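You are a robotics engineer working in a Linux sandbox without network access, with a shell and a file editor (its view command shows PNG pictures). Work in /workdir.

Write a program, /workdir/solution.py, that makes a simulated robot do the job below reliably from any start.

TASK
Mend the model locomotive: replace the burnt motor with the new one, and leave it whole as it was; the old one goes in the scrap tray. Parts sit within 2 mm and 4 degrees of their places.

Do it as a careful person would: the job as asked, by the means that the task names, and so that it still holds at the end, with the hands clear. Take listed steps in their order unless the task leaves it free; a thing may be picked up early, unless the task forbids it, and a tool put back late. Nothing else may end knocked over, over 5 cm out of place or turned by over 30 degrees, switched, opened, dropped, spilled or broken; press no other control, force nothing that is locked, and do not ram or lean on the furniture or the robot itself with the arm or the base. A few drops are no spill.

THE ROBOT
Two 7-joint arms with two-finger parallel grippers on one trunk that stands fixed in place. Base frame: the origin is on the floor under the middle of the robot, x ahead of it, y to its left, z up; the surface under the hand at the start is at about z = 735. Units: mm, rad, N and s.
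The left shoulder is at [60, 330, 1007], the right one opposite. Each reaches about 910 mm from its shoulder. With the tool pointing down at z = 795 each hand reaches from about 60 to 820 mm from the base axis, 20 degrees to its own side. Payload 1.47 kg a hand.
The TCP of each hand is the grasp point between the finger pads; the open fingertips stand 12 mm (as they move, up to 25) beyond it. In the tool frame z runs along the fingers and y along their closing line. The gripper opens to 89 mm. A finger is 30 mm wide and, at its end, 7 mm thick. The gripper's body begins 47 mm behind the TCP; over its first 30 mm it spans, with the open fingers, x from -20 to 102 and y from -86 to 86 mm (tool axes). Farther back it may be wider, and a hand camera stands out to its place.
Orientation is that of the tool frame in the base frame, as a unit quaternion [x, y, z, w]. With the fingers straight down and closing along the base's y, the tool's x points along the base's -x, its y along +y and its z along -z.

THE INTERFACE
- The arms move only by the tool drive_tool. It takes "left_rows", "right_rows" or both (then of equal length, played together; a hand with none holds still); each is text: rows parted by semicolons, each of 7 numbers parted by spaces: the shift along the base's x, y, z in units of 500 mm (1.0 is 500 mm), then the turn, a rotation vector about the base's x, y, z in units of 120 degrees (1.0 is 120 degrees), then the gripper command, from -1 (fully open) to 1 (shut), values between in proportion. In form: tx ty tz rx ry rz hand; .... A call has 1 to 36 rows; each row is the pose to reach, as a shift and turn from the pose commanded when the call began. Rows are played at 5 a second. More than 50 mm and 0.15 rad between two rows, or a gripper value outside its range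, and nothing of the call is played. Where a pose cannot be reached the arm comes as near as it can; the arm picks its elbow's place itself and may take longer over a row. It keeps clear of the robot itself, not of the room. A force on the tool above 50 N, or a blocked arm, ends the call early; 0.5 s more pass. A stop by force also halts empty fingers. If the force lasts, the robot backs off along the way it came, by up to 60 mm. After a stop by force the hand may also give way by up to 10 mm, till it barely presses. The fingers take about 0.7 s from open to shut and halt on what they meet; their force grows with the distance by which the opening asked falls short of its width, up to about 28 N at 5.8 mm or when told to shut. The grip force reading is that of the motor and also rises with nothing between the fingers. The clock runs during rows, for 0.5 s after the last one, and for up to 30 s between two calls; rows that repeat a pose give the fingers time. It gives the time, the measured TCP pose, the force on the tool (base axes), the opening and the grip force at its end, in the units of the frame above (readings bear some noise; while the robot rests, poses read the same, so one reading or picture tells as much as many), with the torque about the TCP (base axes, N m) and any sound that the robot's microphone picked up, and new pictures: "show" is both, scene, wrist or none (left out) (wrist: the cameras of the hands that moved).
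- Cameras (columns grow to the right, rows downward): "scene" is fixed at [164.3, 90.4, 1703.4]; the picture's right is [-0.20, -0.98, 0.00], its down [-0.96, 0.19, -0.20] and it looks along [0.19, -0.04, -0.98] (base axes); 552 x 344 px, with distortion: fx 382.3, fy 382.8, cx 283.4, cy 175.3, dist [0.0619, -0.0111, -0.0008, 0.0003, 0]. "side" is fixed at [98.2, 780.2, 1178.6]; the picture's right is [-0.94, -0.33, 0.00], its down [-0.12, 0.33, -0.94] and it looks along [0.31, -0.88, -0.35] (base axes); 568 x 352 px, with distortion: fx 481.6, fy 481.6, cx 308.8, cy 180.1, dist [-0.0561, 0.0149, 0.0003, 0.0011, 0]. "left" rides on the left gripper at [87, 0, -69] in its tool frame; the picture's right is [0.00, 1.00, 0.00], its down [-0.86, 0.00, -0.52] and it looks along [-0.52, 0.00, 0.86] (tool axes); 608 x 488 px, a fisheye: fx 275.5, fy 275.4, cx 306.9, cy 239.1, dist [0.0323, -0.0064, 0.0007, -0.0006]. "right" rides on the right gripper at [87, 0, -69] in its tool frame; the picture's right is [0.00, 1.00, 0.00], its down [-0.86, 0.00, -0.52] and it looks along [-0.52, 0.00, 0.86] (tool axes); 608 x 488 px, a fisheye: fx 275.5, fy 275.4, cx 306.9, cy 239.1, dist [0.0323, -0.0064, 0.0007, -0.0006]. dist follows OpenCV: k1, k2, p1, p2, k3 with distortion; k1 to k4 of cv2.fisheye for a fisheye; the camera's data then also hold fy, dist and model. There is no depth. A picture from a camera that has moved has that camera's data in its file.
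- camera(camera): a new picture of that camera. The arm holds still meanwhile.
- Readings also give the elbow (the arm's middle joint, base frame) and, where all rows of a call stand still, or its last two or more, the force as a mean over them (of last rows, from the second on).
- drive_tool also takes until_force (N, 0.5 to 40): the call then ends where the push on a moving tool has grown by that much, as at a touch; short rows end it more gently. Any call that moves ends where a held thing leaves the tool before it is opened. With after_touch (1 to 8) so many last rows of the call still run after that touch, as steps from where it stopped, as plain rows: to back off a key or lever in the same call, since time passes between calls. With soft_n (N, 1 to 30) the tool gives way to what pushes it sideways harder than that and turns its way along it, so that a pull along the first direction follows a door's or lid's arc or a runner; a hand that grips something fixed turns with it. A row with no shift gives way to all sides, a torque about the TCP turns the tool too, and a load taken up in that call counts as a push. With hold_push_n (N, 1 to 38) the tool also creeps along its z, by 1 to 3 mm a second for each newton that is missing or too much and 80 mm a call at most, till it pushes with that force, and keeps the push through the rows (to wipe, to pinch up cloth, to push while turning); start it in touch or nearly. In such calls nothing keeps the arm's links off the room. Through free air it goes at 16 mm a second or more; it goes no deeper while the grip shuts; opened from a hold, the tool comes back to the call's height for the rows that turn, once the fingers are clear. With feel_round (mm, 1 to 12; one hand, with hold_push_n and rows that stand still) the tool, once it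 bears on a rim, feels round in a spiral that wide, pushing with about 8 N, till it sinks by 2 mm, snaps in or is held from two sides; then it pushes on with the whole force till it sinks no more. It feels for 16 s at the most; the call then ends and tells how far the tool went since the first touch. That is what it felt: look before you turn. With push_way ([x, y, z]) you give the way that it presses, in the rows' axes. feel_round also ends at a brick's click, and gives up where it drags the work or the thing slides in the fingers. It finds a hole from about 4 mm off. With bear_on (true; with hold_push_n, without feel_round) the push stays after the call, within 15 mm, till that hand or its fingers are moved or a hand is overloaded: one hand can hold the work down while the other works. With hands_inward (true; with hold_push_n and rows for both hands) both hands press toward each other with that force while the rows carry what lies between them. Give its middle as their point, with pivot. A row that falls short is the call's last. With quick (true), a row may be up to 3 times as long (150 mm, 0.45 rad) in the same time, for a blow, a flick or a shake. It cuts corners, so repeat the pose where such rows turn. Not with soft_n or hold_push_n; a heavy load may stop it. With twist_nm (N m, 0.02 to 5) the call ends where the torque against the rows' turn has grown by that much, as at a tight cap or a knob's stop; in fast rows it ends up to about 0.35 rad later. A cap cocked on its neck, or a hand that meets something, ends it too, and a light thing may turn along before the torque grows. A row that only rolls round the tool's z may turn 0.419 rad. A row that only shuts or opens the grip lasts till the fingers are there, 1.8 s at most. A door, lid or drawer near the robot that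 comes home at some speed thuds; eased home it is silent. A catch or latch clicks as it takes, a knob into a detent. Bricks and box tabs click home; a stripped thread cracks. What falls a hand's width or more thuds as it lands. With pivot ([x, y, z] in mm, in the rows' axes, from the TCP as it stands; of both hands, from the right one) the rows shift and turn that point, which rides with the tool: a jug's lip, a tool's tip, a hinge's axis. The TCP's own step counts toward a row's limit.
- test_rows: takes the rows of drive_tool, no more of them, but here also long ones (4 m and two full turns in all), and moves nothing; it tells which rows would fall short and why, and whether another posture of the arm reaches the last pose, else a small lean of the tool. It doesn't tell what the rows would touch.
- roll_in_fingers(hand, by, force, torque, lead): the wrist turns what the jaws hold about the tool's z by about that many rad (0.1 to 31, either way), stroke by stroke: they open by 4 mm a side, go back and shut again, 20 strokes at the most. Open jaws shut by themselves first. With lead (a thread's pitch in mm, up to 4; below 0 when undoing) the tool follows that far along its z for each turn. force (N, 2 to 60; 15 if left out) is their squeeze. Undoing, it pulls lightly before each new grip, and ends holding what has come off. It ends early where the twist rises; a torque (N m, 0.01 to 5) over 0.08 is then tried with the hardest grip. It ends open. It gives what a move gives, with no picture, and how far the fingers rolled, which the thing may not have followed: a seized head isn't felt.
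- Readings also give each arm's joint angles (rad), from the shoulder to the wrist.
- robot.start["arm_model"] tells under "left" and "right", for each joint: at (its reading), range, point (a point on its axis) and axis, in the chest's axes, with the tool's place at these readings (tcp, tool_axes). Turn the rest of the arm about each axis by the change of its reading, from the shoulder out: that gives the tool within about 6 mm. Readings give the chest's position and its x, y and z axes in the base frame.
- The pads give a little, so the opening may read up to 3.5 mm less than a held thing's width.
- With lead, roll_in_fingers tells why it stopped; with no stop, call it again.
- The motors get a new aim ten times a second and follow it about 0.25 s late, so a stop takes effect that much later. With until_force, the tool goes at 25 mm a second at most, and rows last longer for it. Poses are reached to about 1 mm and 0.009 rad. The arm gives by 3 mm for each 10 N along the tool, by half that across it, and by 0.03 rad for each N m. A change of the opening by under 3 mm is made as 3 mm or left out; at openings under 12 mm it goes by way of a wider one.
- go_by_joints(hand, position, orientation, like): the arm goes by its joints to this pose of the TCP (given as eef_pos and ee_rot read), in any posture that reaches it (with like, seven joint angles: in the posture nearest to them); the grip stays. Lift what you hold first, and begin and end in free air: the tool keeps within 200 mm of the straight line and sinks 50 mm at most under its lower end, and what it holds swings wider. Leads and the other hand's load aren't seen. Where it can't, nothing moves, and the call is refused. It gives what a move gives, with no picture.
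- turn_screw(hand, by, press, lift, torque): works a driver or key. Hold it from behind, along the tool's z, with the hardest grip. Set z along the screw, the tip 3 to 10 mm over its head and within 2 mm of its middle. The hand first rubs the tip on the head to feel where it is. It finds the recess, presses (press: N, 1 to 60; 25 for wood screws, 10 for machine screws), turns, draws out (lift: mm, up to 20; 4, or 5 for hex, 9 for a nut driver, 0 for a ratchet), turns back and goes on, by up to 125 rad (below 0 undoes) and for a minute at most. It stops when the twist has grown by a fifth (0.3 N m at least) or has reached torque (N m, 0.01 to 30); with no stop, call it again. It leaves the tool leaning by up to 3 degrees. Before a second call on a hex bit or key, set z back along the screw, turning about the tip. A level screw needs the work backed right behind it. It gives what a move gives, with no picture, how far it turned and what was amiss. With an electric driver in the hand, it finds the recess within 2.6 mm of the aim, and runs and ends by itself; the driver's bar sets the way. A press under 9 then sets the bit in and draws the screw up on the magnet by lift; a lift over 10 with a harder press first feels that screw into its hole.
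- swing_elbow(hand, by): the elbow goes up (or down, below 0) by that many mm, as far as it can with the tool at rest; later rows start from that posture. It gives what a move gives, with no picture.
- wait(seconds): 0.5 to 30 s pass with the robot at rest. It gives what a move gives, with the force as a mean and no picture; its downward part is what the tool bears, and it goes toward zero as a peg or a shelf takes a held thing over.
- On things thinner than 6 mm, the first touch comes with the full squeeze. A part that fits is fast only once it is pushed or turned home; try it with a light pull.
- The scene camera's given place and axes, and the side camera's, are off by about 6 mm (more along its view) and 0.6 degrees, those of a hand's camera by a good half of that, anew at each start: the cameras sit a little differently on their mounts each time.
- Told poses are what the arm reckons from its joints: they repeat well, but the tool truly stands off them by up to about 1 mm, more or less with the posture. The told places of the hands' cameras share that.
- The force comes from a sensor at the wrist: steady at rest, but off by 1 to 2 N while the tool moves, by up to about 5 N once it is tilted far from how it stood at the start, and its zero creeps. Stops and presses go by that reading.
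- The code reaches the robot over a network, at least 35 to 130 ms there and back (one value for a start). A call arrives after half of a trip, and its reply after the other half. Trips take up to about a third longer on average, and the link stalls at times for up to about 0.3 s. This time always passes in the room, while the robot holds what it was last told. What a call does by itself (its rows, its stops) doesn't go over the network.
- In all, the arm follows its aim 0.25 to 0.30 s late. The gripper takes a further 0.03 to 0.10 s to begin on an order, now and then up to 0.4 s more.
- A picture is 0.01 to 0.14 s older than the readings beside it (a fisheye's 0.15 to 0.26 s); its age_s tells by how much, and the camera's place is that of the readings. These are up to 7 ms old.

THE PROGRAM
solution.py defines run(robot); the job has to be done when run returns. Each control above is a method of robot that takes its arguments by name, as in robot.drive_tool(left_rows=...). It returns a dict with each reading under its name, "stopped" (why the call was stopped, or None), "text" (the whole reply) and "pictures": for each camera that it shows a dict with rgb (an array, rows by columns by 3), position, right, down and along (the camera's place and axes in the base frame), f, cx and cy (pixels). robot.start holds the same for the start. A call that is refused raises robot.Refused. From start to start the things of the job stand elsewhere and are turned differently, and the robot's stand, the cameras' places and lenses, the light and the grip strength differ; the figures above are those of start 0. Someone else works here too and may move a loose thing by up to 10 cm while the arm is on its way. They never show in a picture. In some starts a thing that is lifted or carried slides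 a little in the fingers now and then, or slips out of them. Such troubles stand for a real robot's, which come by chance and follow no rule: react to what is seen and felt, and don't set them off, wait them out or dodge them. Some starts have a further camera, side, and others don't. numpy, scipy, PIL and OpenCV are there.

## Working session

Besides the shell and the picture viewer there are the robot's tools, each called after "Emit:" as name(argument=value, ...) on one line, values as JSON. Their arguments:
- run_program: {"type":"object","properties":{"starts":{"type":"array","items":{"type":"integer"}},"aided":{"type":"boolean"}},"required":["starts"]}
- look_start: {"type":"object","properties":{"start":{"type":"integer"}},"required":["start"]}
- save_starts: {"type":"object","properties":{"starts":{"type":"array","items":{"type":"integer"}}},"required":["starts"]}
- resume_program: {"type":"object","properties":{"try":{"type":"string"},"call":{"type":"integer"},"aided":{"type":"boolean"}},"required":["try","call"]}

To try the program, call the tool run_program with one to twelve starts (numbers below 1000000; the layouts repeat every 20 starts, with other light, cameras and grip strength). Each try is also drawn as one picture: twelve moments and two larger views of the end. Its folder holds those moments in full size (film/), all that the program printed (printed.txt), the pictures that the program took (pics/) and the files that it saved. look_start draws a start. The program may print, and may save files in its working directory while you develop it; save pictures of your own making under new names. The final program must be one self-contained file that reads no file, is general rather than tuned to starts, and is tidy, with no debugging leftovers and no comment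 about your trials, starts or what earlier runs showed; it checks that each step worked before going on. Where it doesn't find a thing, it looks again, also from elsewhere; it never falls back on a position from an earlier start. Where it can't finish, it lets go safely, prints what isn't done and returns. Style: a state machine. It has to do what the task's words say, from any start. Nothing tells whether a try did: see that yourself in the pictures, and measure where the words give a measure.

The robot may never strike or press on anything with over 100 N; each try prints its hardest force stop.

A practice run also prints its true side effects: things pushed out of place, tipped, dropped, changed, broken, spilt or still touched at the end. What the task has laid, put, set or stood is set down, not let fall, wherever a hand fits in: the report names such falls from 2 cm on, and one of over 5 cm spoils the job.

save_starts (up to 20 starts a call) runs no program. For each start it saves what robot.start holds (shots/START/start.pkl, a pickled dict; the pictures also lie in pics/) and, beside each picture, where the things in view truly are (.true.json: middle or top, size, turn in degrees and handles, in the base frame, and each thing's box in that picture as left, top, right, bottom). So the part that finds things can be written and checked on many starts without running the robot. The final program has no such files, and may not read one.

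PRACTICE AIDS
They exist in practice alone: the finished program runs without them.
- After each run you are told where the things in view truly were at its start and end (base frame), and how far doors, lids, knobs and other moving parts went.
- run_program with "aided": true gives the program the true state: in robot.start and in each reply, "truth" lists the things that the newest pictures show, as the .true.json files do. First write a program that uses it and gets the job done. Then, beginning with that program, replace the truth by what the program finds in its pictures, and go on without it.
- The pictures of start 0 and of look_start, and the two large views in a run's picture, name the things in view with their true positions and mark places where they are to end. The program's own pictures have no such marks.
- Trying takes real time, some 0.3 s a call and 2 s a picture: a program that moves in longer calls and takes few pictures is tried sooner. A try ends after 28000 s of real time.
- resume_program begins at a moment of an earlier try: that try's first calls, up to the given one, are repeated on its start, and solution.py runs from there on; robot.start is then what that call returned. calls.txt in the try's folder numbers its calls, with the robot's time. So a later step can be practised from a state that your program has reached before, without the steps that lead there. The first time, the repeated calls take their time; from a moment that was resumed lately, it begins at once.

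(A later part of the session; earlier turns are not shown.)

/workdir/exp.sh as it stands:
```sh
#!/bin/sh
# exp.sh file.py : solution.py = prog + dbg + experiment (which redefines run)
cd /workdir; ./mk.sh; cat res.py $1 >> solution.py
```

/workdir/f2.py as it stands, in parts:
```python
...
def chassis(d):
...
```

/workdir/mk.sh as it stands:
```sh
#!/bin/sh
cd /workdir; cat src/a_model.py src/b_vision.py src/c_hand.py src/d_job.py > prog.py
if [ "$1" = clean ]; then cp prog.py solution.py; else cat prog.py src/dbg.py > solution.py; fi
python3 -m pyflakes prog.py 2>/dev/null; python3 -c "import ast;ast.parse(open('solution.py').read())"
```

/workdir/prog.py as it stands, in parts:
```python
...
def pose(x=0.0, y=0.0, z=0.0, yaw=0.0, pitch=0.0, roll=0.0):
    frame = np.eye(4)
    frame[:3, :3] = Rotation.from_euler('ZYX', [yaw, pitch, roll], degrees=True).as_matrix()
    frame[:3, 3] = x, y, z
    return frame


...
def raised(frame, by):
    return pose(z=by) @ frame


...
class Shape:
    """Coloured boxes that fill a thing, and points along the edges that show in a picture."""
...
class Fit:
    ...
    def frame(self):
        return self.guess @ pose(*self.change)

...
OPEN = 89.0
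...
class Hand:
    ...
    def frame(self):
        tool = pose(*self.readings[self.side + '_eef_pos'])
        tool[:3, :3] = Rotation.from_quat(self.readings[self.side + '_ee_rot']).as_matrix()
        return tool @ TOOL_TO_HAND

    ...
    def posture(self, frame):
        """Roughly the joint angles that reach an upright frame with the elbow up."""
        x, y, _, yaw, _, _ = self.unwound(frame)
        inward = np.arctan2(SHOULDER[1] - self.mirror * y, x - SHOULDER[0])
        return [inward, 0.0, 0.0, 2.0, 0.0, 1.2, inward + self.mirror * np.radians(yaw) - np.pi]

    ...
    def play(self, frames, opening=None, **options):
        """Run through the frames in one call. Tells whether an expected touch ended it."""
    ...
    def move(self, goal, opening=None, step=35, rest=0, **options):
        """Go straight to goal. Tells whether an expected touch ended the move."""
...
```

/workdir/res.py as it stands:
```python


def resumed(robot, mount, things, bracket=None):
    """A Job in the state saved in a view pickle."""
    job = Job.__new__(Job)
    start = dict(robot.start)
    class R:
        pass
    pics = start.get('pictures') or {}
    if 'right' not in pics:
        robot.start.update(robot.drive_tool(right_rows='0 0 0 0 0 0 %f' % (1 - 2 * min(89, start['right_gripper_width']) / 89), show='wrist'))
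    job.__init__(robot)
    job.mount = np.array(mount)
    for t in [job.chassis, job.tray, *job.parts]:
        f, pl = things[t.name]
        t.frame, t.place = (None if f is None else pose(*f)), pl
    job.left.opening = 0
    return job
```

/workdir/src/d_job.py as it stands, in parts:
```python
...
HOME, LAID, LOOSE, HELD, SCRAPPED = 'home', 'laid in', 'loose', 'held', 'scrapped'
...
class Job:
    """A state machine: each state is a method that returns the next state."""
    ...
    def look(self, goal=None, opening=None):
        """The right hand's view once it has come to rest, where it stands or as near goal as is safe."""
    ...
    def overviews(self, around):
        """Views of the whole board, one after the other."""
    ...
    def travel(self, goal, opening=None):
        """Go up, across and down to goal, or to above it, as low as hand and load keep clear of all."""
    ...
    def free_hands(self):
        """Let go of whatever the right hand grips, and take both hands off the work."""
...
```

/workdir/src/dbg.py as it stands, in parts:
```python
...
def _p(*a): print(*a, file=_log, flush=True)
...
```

View /workdir/m.png

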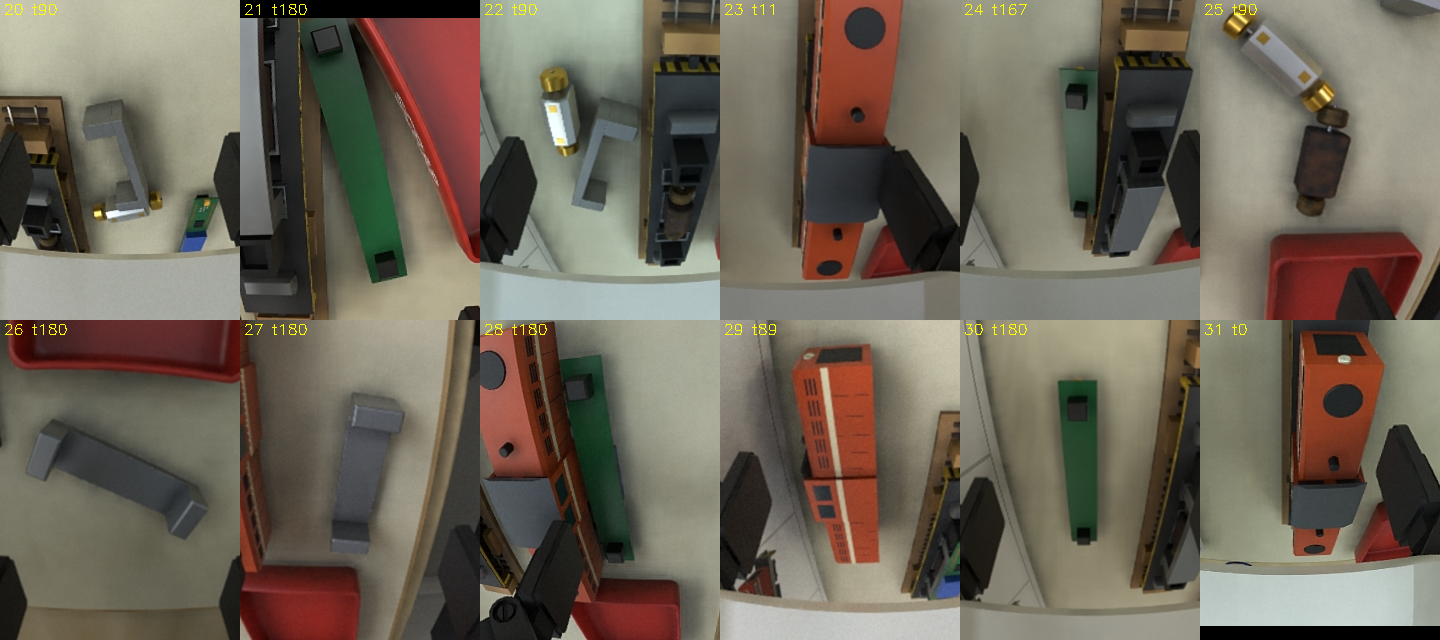

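```bash
cd /workdir
cat > x3.py <<'E'
import random
def run(robot):
    job = Job(robot); rng = random.Random(str(robot.start['right_joint angles'])); hand = job.right
    st = job.find_locomotive
    while st != job.choose: st = st()
    C = job.chassis.frame
    for part in (job.shell, job.decoder, job.weight, job.burnt, job.new):
      try:
        job.part, job.goal = part, LOOSE
        st = job.locate
        while st != job.carry: st = st()
        side = rng.choice((-1, 1))
        x, y = rng.uniform(-70, 70), side * rng.uniform(4, 26)
        if part is job.shell: x, y = rng.uniform(-30, 30), rng.uniform(16, 30)
        goal = C @ pose(x, y, 26, rng.uniform(-15, 15)) @ inv(job.in_hand)
        job.travel(goal)
        w = hand.width; hand.play([hand.frame] * 4, w + 12)
        part.place, part.frame = LOOSE, None
        hand.move(raised(hand.frame, 90), OPEN)
        first = _J['v'] + 1
        g = job.overviews(C)
        for _ in range(3): next(g)
        nm = {'weight': 'bridge'}.get(part.name, part.name.split()[0])
        t = [t for t in job.readings['truth'] if nm in t['name'] and 'centre' in t][0]
        c = np.array(t['centre']) + [rng.uniform(-5, 5) for _ in range(3)]
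        for turn in (0, 90, 180, 270):
            f = pose(c[0], c[1], max(c[2] + 70, 744 + 95), t['yaw'] + turn) @ pose(15)
            if abs(hand.posture(f)[6]) < 2.75:
                hand.move(raised(hand.frame, max(0, 880 - hand.frame[2, 3]))); hand.move(raised(f, 880 - f[2, 3])); hand.move(f); job.look()
        hand.move(raised(hand.frame, 50))
        _p('SAMPLE', part.name, first, _J['v'], t, 'call', _J['n'])
        # a rough body so that the hand keeps clear
        part.frame = pose(t['centre'][0], t['centre'][1], t['centre'][2] - part.shape.height / 2, t['yaw'])
      except Trouble as e:
        print(part.name, e); job.free_hands()
        if part.place == HOME: break
E
./exp.sh x3.py
```

```text
(no output)
```

Emit:
run_program(starts=[40,43,47,50,53,57], aided=true)

```text
start 40: the program ran to its end; ended at 467 s after 262 calls; force stops 0; side effects: none; picture: runs/030_start40/film.png
truly, at the start (base frame, mm): new motor middle [389.0, -29.0, 754.0], turned -175.0 degrees; locomotive shell middle [450.0, 15.0, 790.0], turned -90.0 degrees; scrap tray top [335.0, 180.0, 748.0], turned -90.0 degrees; locomotive chassis middle [450.0, 15.0, 770.0], turned -90.0 degrees; cream project board middle [510.0, 15.0, 749.0], turned -90.0 degrees; locomotive leaflet middle [667.0, 15.0, 877.0], turned -90.0 degrees; scrap tray middle [335.0, 180.0, 756.0], turned -90.0 degrees
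truly, at the end (base frame, mm): new motor middle [389.0, -29.0, 754.0], turned -174.0 degrees; bridge weight middle [399.0, -54.0, 769.0], turned -99.0 degrees; decoder board middle [362.0, -123.0, 753.0], turned -95.0 degrees; locomotive shell middle [380.0, 49.0, 770.0], turned -100.0 degrees; burnt motor middle [554.0, -63.0, 752.0], turned -109.0 degrees; scrap tray top [333.0, 180.0, 748.0], turned -91.0 degrees; locomotive chassis middle [449.0, 15.0, 770.0], turned -90.0 degrees; cream project board middle [510.0, 15.0, 749.0], turned -90.0 degrees; blue lead middle [540.0, 421.0, 737.0]; scrap tray middle [333.0, 180.0, 756.0], turned -91.0 degrees; yellow lead middle [625.0, 421.0, 737.0]; locomotive leaflet middle [667.0, 15.0, 877.0], turned -90.0 degrees; blue plug middle [520.0, 575.0, 741.0], turned -180.0 degrees; blue plug middle [560.0, 575.0, 741.0], turned -180.0 degrees; yellow plug middle [605.0, 575.0, 741.0], turned -180.0 degrees; yellow plug middle [645.0, 575.0, 741.0], turned -180.0 degrees
new motor the new motor is not to be found

start 43: the program ran to its end; ended at 426 s after 251 calls; force stops 0; side effects: none; picture: runs/030_start43/film.png
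truly, at the start (base frame, mm): new motor middle [240.0, -97.0, 754.0], turned 122.0 degrees; locomotive shell middle [400.0, -35.0, 790.0], turned -90.0 degrees; scrap tray top [285.0, 130.0, 748.0], turned -90.0 degrees; locomotive leaflet middle [617.0, -35.0, 877.0], turned -90.0 degrees; locomotive chassis middle [400.0, -35.0, 770.0], turned -90.0 degrees; scrap tray middle [285.0, 130.0, 756.0], turned -90.0 degrees; cream project board middle [460.0, -35.0, 749.0], turned -90.0 degrees; blue lead middle [490.0, 371.0, 737.0]; yellow lead middle [575.0, 371.0, 737.0]
truly, at the end (base frame, mm): new motor middle [295.0, -78.0, 788.0], turned 77.0 degrees; bridge weight middle [347.0, -34.0, 758.0], turned -102.0 degrees; decoder board middle [347.0, -7.0, 754.0], turned -69.0 degrees; locomotive shell middle [296.0, -42.0, 763.0], turned -72.0 degrees; burnt motor middle [407.0, -93.0, 798.0], turned -86.0 degrees; scrap tray top [285.0, 130.0, 748.0], turned -90.0 degrees; locomotive chassis middle [400.0, -36.0, 770.0], turned -90.0 degrees; cream project board middle [460.0, -35.0, 749.0], turned -90.0 degrees; scrap tray middle [285.0, 130.0, 756.0], turned -90.0 degrees; blue lead middle [490.0, 371.0, 737.0]; yellow lead middle [575.0, 371.0, 737.0]; locomotive leaflet middle [617.0, -35.0, 877.0], turned -90.0 degrees; blue plug middle [470.0, 525.0, 741.0], turned -180.0 degrees; blue plug middle [510.0, 525.0, 741.0], turned -180.0 degrees; yellow plug middle [555.0, 525.0, 741.0], turned -180.0 degrees; yellow plug middle [595.0, 525.0, 741.0], turned -180.0 degrees
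new motor the right hand was stopped: stopped in row 7 (right hand): the held thing left the tool; the commanded pose is now the measured one

start 47: the program ran to its end; ended at 318 s after 184 calls; force stops 0; side effects: none; picture: runs/030_start47/film.png
truly, at the start (base frame, mm): new motor middle [395.0, -47.0, 754.0], turned 45.0 degrees; locomotive shell middle [450.0, 115.0, 790.0], turned -90.0 degrees; scrap tray top [335.0, 280.0, 748.0], turned -90.0 degrees; scrap tray middle [335.0, 280.0, 756.0], turned -90.0 degrees; locomotive chassis middle [450.0, 115.0, 770.0], turned -90.0 degrees; locomotive leaflet middle [667.0, 115.0, 877.0], turned -90.0 degrees; cream project board middle [510.0, 115.0, 749.0], turned -90.0 degrees; blue lead middle [540.0, 521.0, 737.0]; yellow lead middle [625.0, 521.0, 737.0]
truly, at the end (base frame, mm): new motor middle [395.0, -47.0, 754.0], turned 45.0 degrees; bridge weight middle [392.0, 112.0, 755.0], turned -107.0 degrees; decoder board middle [518.0, 165.0, 754.0], turned -90.0 degrees; locomotive shell middle [324.0, 98.0, 765.0], turned -54.0 degrees; burnt motor middle [450.0, 114.0, 775.0], turned -91.0 degrees; scrap tray top [335.0, 280.0, 748.0], turned -90.0 degrees; locomotive chassis middle [450.0, 114.0, 770.0], turned -91.0 degrees; cream project board middle [510.0, 115.0, 749.0], turned -90.0 degrees; scrap tray middle [335.0, 280.0, 756.0], turned -90.0 degrees; blue lead middle [540.0, 521.0, 737.0]; locomotive leaflet middle [667.0, 115.0, 877.0], turned -90.0 degrees; yellow lead middle [625.0, 521.0, 737.0]; blue plug middle [520.0, 674.0, 741.0], turned 180.0 degrees; blue plug middle [560.0, 674.0, 741.0], turned -180.0 degrees; yellow plug middle [605.0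, 674.0, 741.0], turned -180.0 degrees; yellow plug middle [645.0, 674.0, 741.0], turned 180.0 degrees
burnt motor the right hand cannot reach its pose

start 50: the program ran to its end; ended at 387 s after 227 calls; force stops 0; side effects: none; picture: runs/030_start50/film.png
truly, at the start (base frame, mm): new motor middle [418.0, -178.0, 754.0], turned -132.0 degrees; locomotive shell middle [500.0, 15.0, 790.0], turned -90.0 degrees; scrap tray top [385.0, 180.0, 748.0], turned -90.0 degrees; scrap tray middle [385.0, 180.0, 756.0], turned -90.0 degrees; locomotive chassis middle [500.0, 15.0, 770.0], turned -90.0 degrees; cream project board middle [560.0, 15.0, 749.0], turned -90.0 degrees; locomotive leaflet middle [717.0, 15.0, 877.0], turned -90.0 degrees; blue lead middle [590.0, 421.0, 737.0]
truly, at the end (base frame, mm): new motor middle [456.0, -128.0, 752.0], turned -120.0 degrees; bridge weight middle [586.0, 2.0, 754.0], turned -75.0 degrees; decoder board middle [612.0, 14.0, 754.0], turned -90.0 degrees; locomotive shell middle [388.0, 0.0, 762.0], turned -90.0 degrees; burnt motor middle [499.0, 13.0, 778.0], turned -90.0 degrees; scrap tray top [385.0, 180.0, 748.0], turned -90.0 degrees; locomotive chassis middle [499.0, 14.0, 770.0], turned -90.0 degrees; cream project board middle [560.0, 15.0, 749.0], turned -90.0 degrees; blue lead middle [590.0, 421.0, 737.0]; yellow lead middle [675.0, 421.0, 737.0]; locomotive leaflet middle [717.0, 15.0, 877.0], turned -90.0 degrees; scrap tray middle [385.0, 180.0, 756.0], turned -90.0 degrees; blue plug middle [570.0, 575.0, 741.0], turned -180.0 degrees; blue plug middle [610.0, 575.0, 741.0], turned -180.0 degrees; yellow plug middle [655.0, 575.0, 741.0], turned -180.0 degrees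; yellow plug middle [695.0, 575.0, 741.0], turned -180.0 degrees
burnt motor the right hand was stopped: stopped in row 2 (right hand): the held thing left the tool; the commanded pose is now the measured one
new motor the right hand was stopped: stopped in row 7 (right hand): the held thing left the tool; the commanded pose is now the measured one

start 53: the program crashed; ended at 277 s after 157 calls; force stops 0; side effects: none; picture: runs/030_start53/film.png
truly, at the start (base frame, mm): new motor middle [297.0, -74.0, 754.0], turned -34.0 degrees; locomotive shell middle [450.0, 65.0, 790.0], turned -90.0 degrees; scrap tray top [335.0, 230.0, 748.0], turned -90.0 degrees; scrap tray middle [335.0, 230.0, 756.0], turned -90.0 degrees; locomotive chassis middle [450.0, 65.0, 770.0], turned -90.0 degrees; cream project board middle [510.0, 65.0, 749.0], turned -90.0 degrees; locomotive leaflet middle [667.0, 65.0, 877.0], turned -90.0 degrees; blue lead middle [540.0, 471.0, 737.0]; yellow lead middle [625.0, 471.0, 737.0]
truly, at the end (base frame, mm): new motor middle [297.0, -74.0, 754.0], turned -34.0 degrees; bridge weight middle [391.0, 3.0, 758.0], turned -109.0 degrees; decoder board middle [457.0, -49.0, 767.0], turned -63.0 degrees; locomotive shell middle [379.0, 64.0, 762.0], turned -112.0 degrees; burnt motor middle [451.0, 65.0, 775.0], turned -90.0 degrees; scrap tray top [335.0, 230.0, 748.0], turned -90.0 degrees; blue lead middle [540.0, 471.0, 737.0]; locomotive chassis middle [451.0, 65.0, 770.0], turned -90.0 degrees; yellow lead middle [625.0, 471.0, 737.0]; scrap tray middle [335.0, 230.0, 756.0], turned -90.0 degrees; cream project board middle [510.0, 65.0, 749.0], turned -90.0 degrees; blue plug middle [520.0,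 625.0, 741.0], turned -180.0 degrees; blue plug middle [560.0, 625.0, 741.0], turned -180.0 degrees; locomotive leaflet middle [667.0, 65.0, 877.0], turned -90.0 degrees; yellow plug middle [605.0, 625.0, 741.0], turned -180.0 degrees; yellow plug middle [645.0, 625.0, 741.0], turned -180.0 degrees
weight the right hand cannot reach its pose
Traceback (most recent call last):
  File "solution.py", line 1245, in run
    for _ in range(3): next(g)
                       ~~~~^^^
  File "solution.py", line 926, in overviews
    yield self.look(None if self.chassis.frame is None else goal)
          ~~~~~~~~~^^^^^^^^^^^^^^^^^^^^^^^^^^^^^^^^^^^^^^^^^^^^^^
  File "solution.py", line 1186, in _dlook
    v = _look(self, *a); v.id = _J['v'] = _J.get('v', 0) + 1
  File "solution.py", line 914, in look
    self.travel(goal, opening)
    ~~~~~~~~~~~^^^^^^^^^^^^^^^
  File "solution.py", line 1060, in travel
    hand.move(raised(goal, cruise - goal[2, 3]), opening, step=15 if loaded else 30)
    ~~~~~~~~~^^^^^^^^^^^^^^^^^^^^^^^^^^^^^^^^^^^^^^^^^^^^^^^^^^^^^^^^^^^^^^^^^^^^^^^
  File "solution.py", line 524, in move
    raise OutOfReach('the %s hand cannot reach its pose' % self.side)
<run_path>.OutOfReach: the right hand cannot reach its pose

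During handling of the above exception, another exception occurred:

Traceback (most recent call last):
  File "solution.py", line 1258, in run
    print(part.name, e); job.free_hands()
                         ~~~~~~~~~~~~~~^^
  File "solution.py", line 1151, in free_hands
    hand.move(raised(hand.frame, 35), step=12)
    ~~~~~~~~~^^^^^^^^^^^^^^^^^^^^^^^^^^^^^^^^^
  File "solution.py", line 524, in move
    raise OutOfReach('the %s hand cannot reach its pose' % self.side)
<run_path>.OutOfReach: the right hand cannot reach its pose

start 57: the program ran to its end; ended at 467 s after 268 calls; force stops 0; side effects: none; picture: runs/030_start57/film.png
truly, at the start (base frame, mm): new motor middle [292.0, -89.0, 754.0], turned -145.0 degrees; locomotive shell middle [450.0, -35.0, 790.0], turned -90.0 degrees; scrap tray top [335.0, 130.0, 748.0], turned -90.0 degrees; locomotive chassis middle [450.0, -35.0, 770.0], turned -90.0 degrees; scrap tray middle [335.0, 130.0, 756.0], turned -90.0 degrees; cream project board middle [510.0, -35.0, 749.0], turned -90.0 degrees; locomotive leaflet middle [667.0, -35.0, 877.0], turned -90.0 degrees
truly, at the end (base frame, mm): new motor middle [415.0, -42.0, 752.0], turned 88.0 degrees; bridge weight middle [418.0, -112.0, 770.0], turned -109.0 degrees; decoder board middle [539.0, -31.0, 752.0], turned -82.0 degrees; locomotive shell middle [384.0, -23.0, 762.0], turned -95.0 degrees; burnt motor middle [513.0, -47.0, 752.0], turned -72.0 degrees; scrap tray top [335.0, 130.0, 748.0], turned -90.0 degrees; locomotive chassis middle [450.0, -35.0, 770.0], turned -91.0 degrees; cream project board middle [510.0, -35.0, 749.0], turned -90.0 degrees; locomotive leaflet middle [667.0, -35.0, 877.0],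 turned -90.0 degrees; blue lead middle [540.0, 371.0, 737.0]; scrap tray middle [335.0, 130.0, 756.0], turned -90.0 degrees; yellow lead middle [625.0, 371.0, 737.0]; blue plug middle [520.0, 525.0, 741.0], turned -180.0 degrees; blue plug middle [560.0, 525.0, 741.0], turned -180.0 degrees; yellow plug middle [605.0, 525.0, 741.0], turned -180.0 degrees; yellow plug middle [645.0, 525.0, 741.0], turned -180.0 degrees
```

```bash
cd /workdir && ls && wc -l src/*.py && cat mk.sh
```

```text
011_start0.mount
011_start9.mount
base.py
c1.py
c2.py
chk.py
core.py
dimfit.py
dr.sh
e1.py
e10.py
e2.py
e3.py
e4.py
e5.py
e6.py
e7.py
e8.py
e9.py
exp.sh
f1.py
f2.py
f3.py
f4.py
f5.py
geo.py
ik.py
lg.sh
m.png
m2.png
m_cha.png
m_dec.png
m_mot.png
m_wei.png
mk.sh
mont.py
mv.py
off.py
ov.py
ov0.png
ov1.png
pics
prog.py
prog_v1.py
res.py
runs
seg.sh
shots
sm.sh
solution.py
src
st.py
start0
t1.py
t10.py
t2.py
t3.py
t4.py
t5.py
t6.py
t7.py
t8.py
t9.py
tr.py
x1.py
x2.py
x3.py
  213 src/a_model.py
  215 src/b_vision.py
  153 src/c_hand.py
  579 src/d_job.py
   45 src/dbg.py
   34 src/drop.py
 1239 total
#!/bin/sh
cd /workdir; cat src/a_model.py src/b_vision.py src/c_hand.py src/d_job.py > prog.py
if [ "$1" = clean ]; then cp prog.py solution.py; else cat prog.py src/dbg.py > solution.py; fi
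python3 -m pyflakes prog.py 2>/dev/null; python3 -c "import ast;ast.parse(open('solution.py').read())"
```

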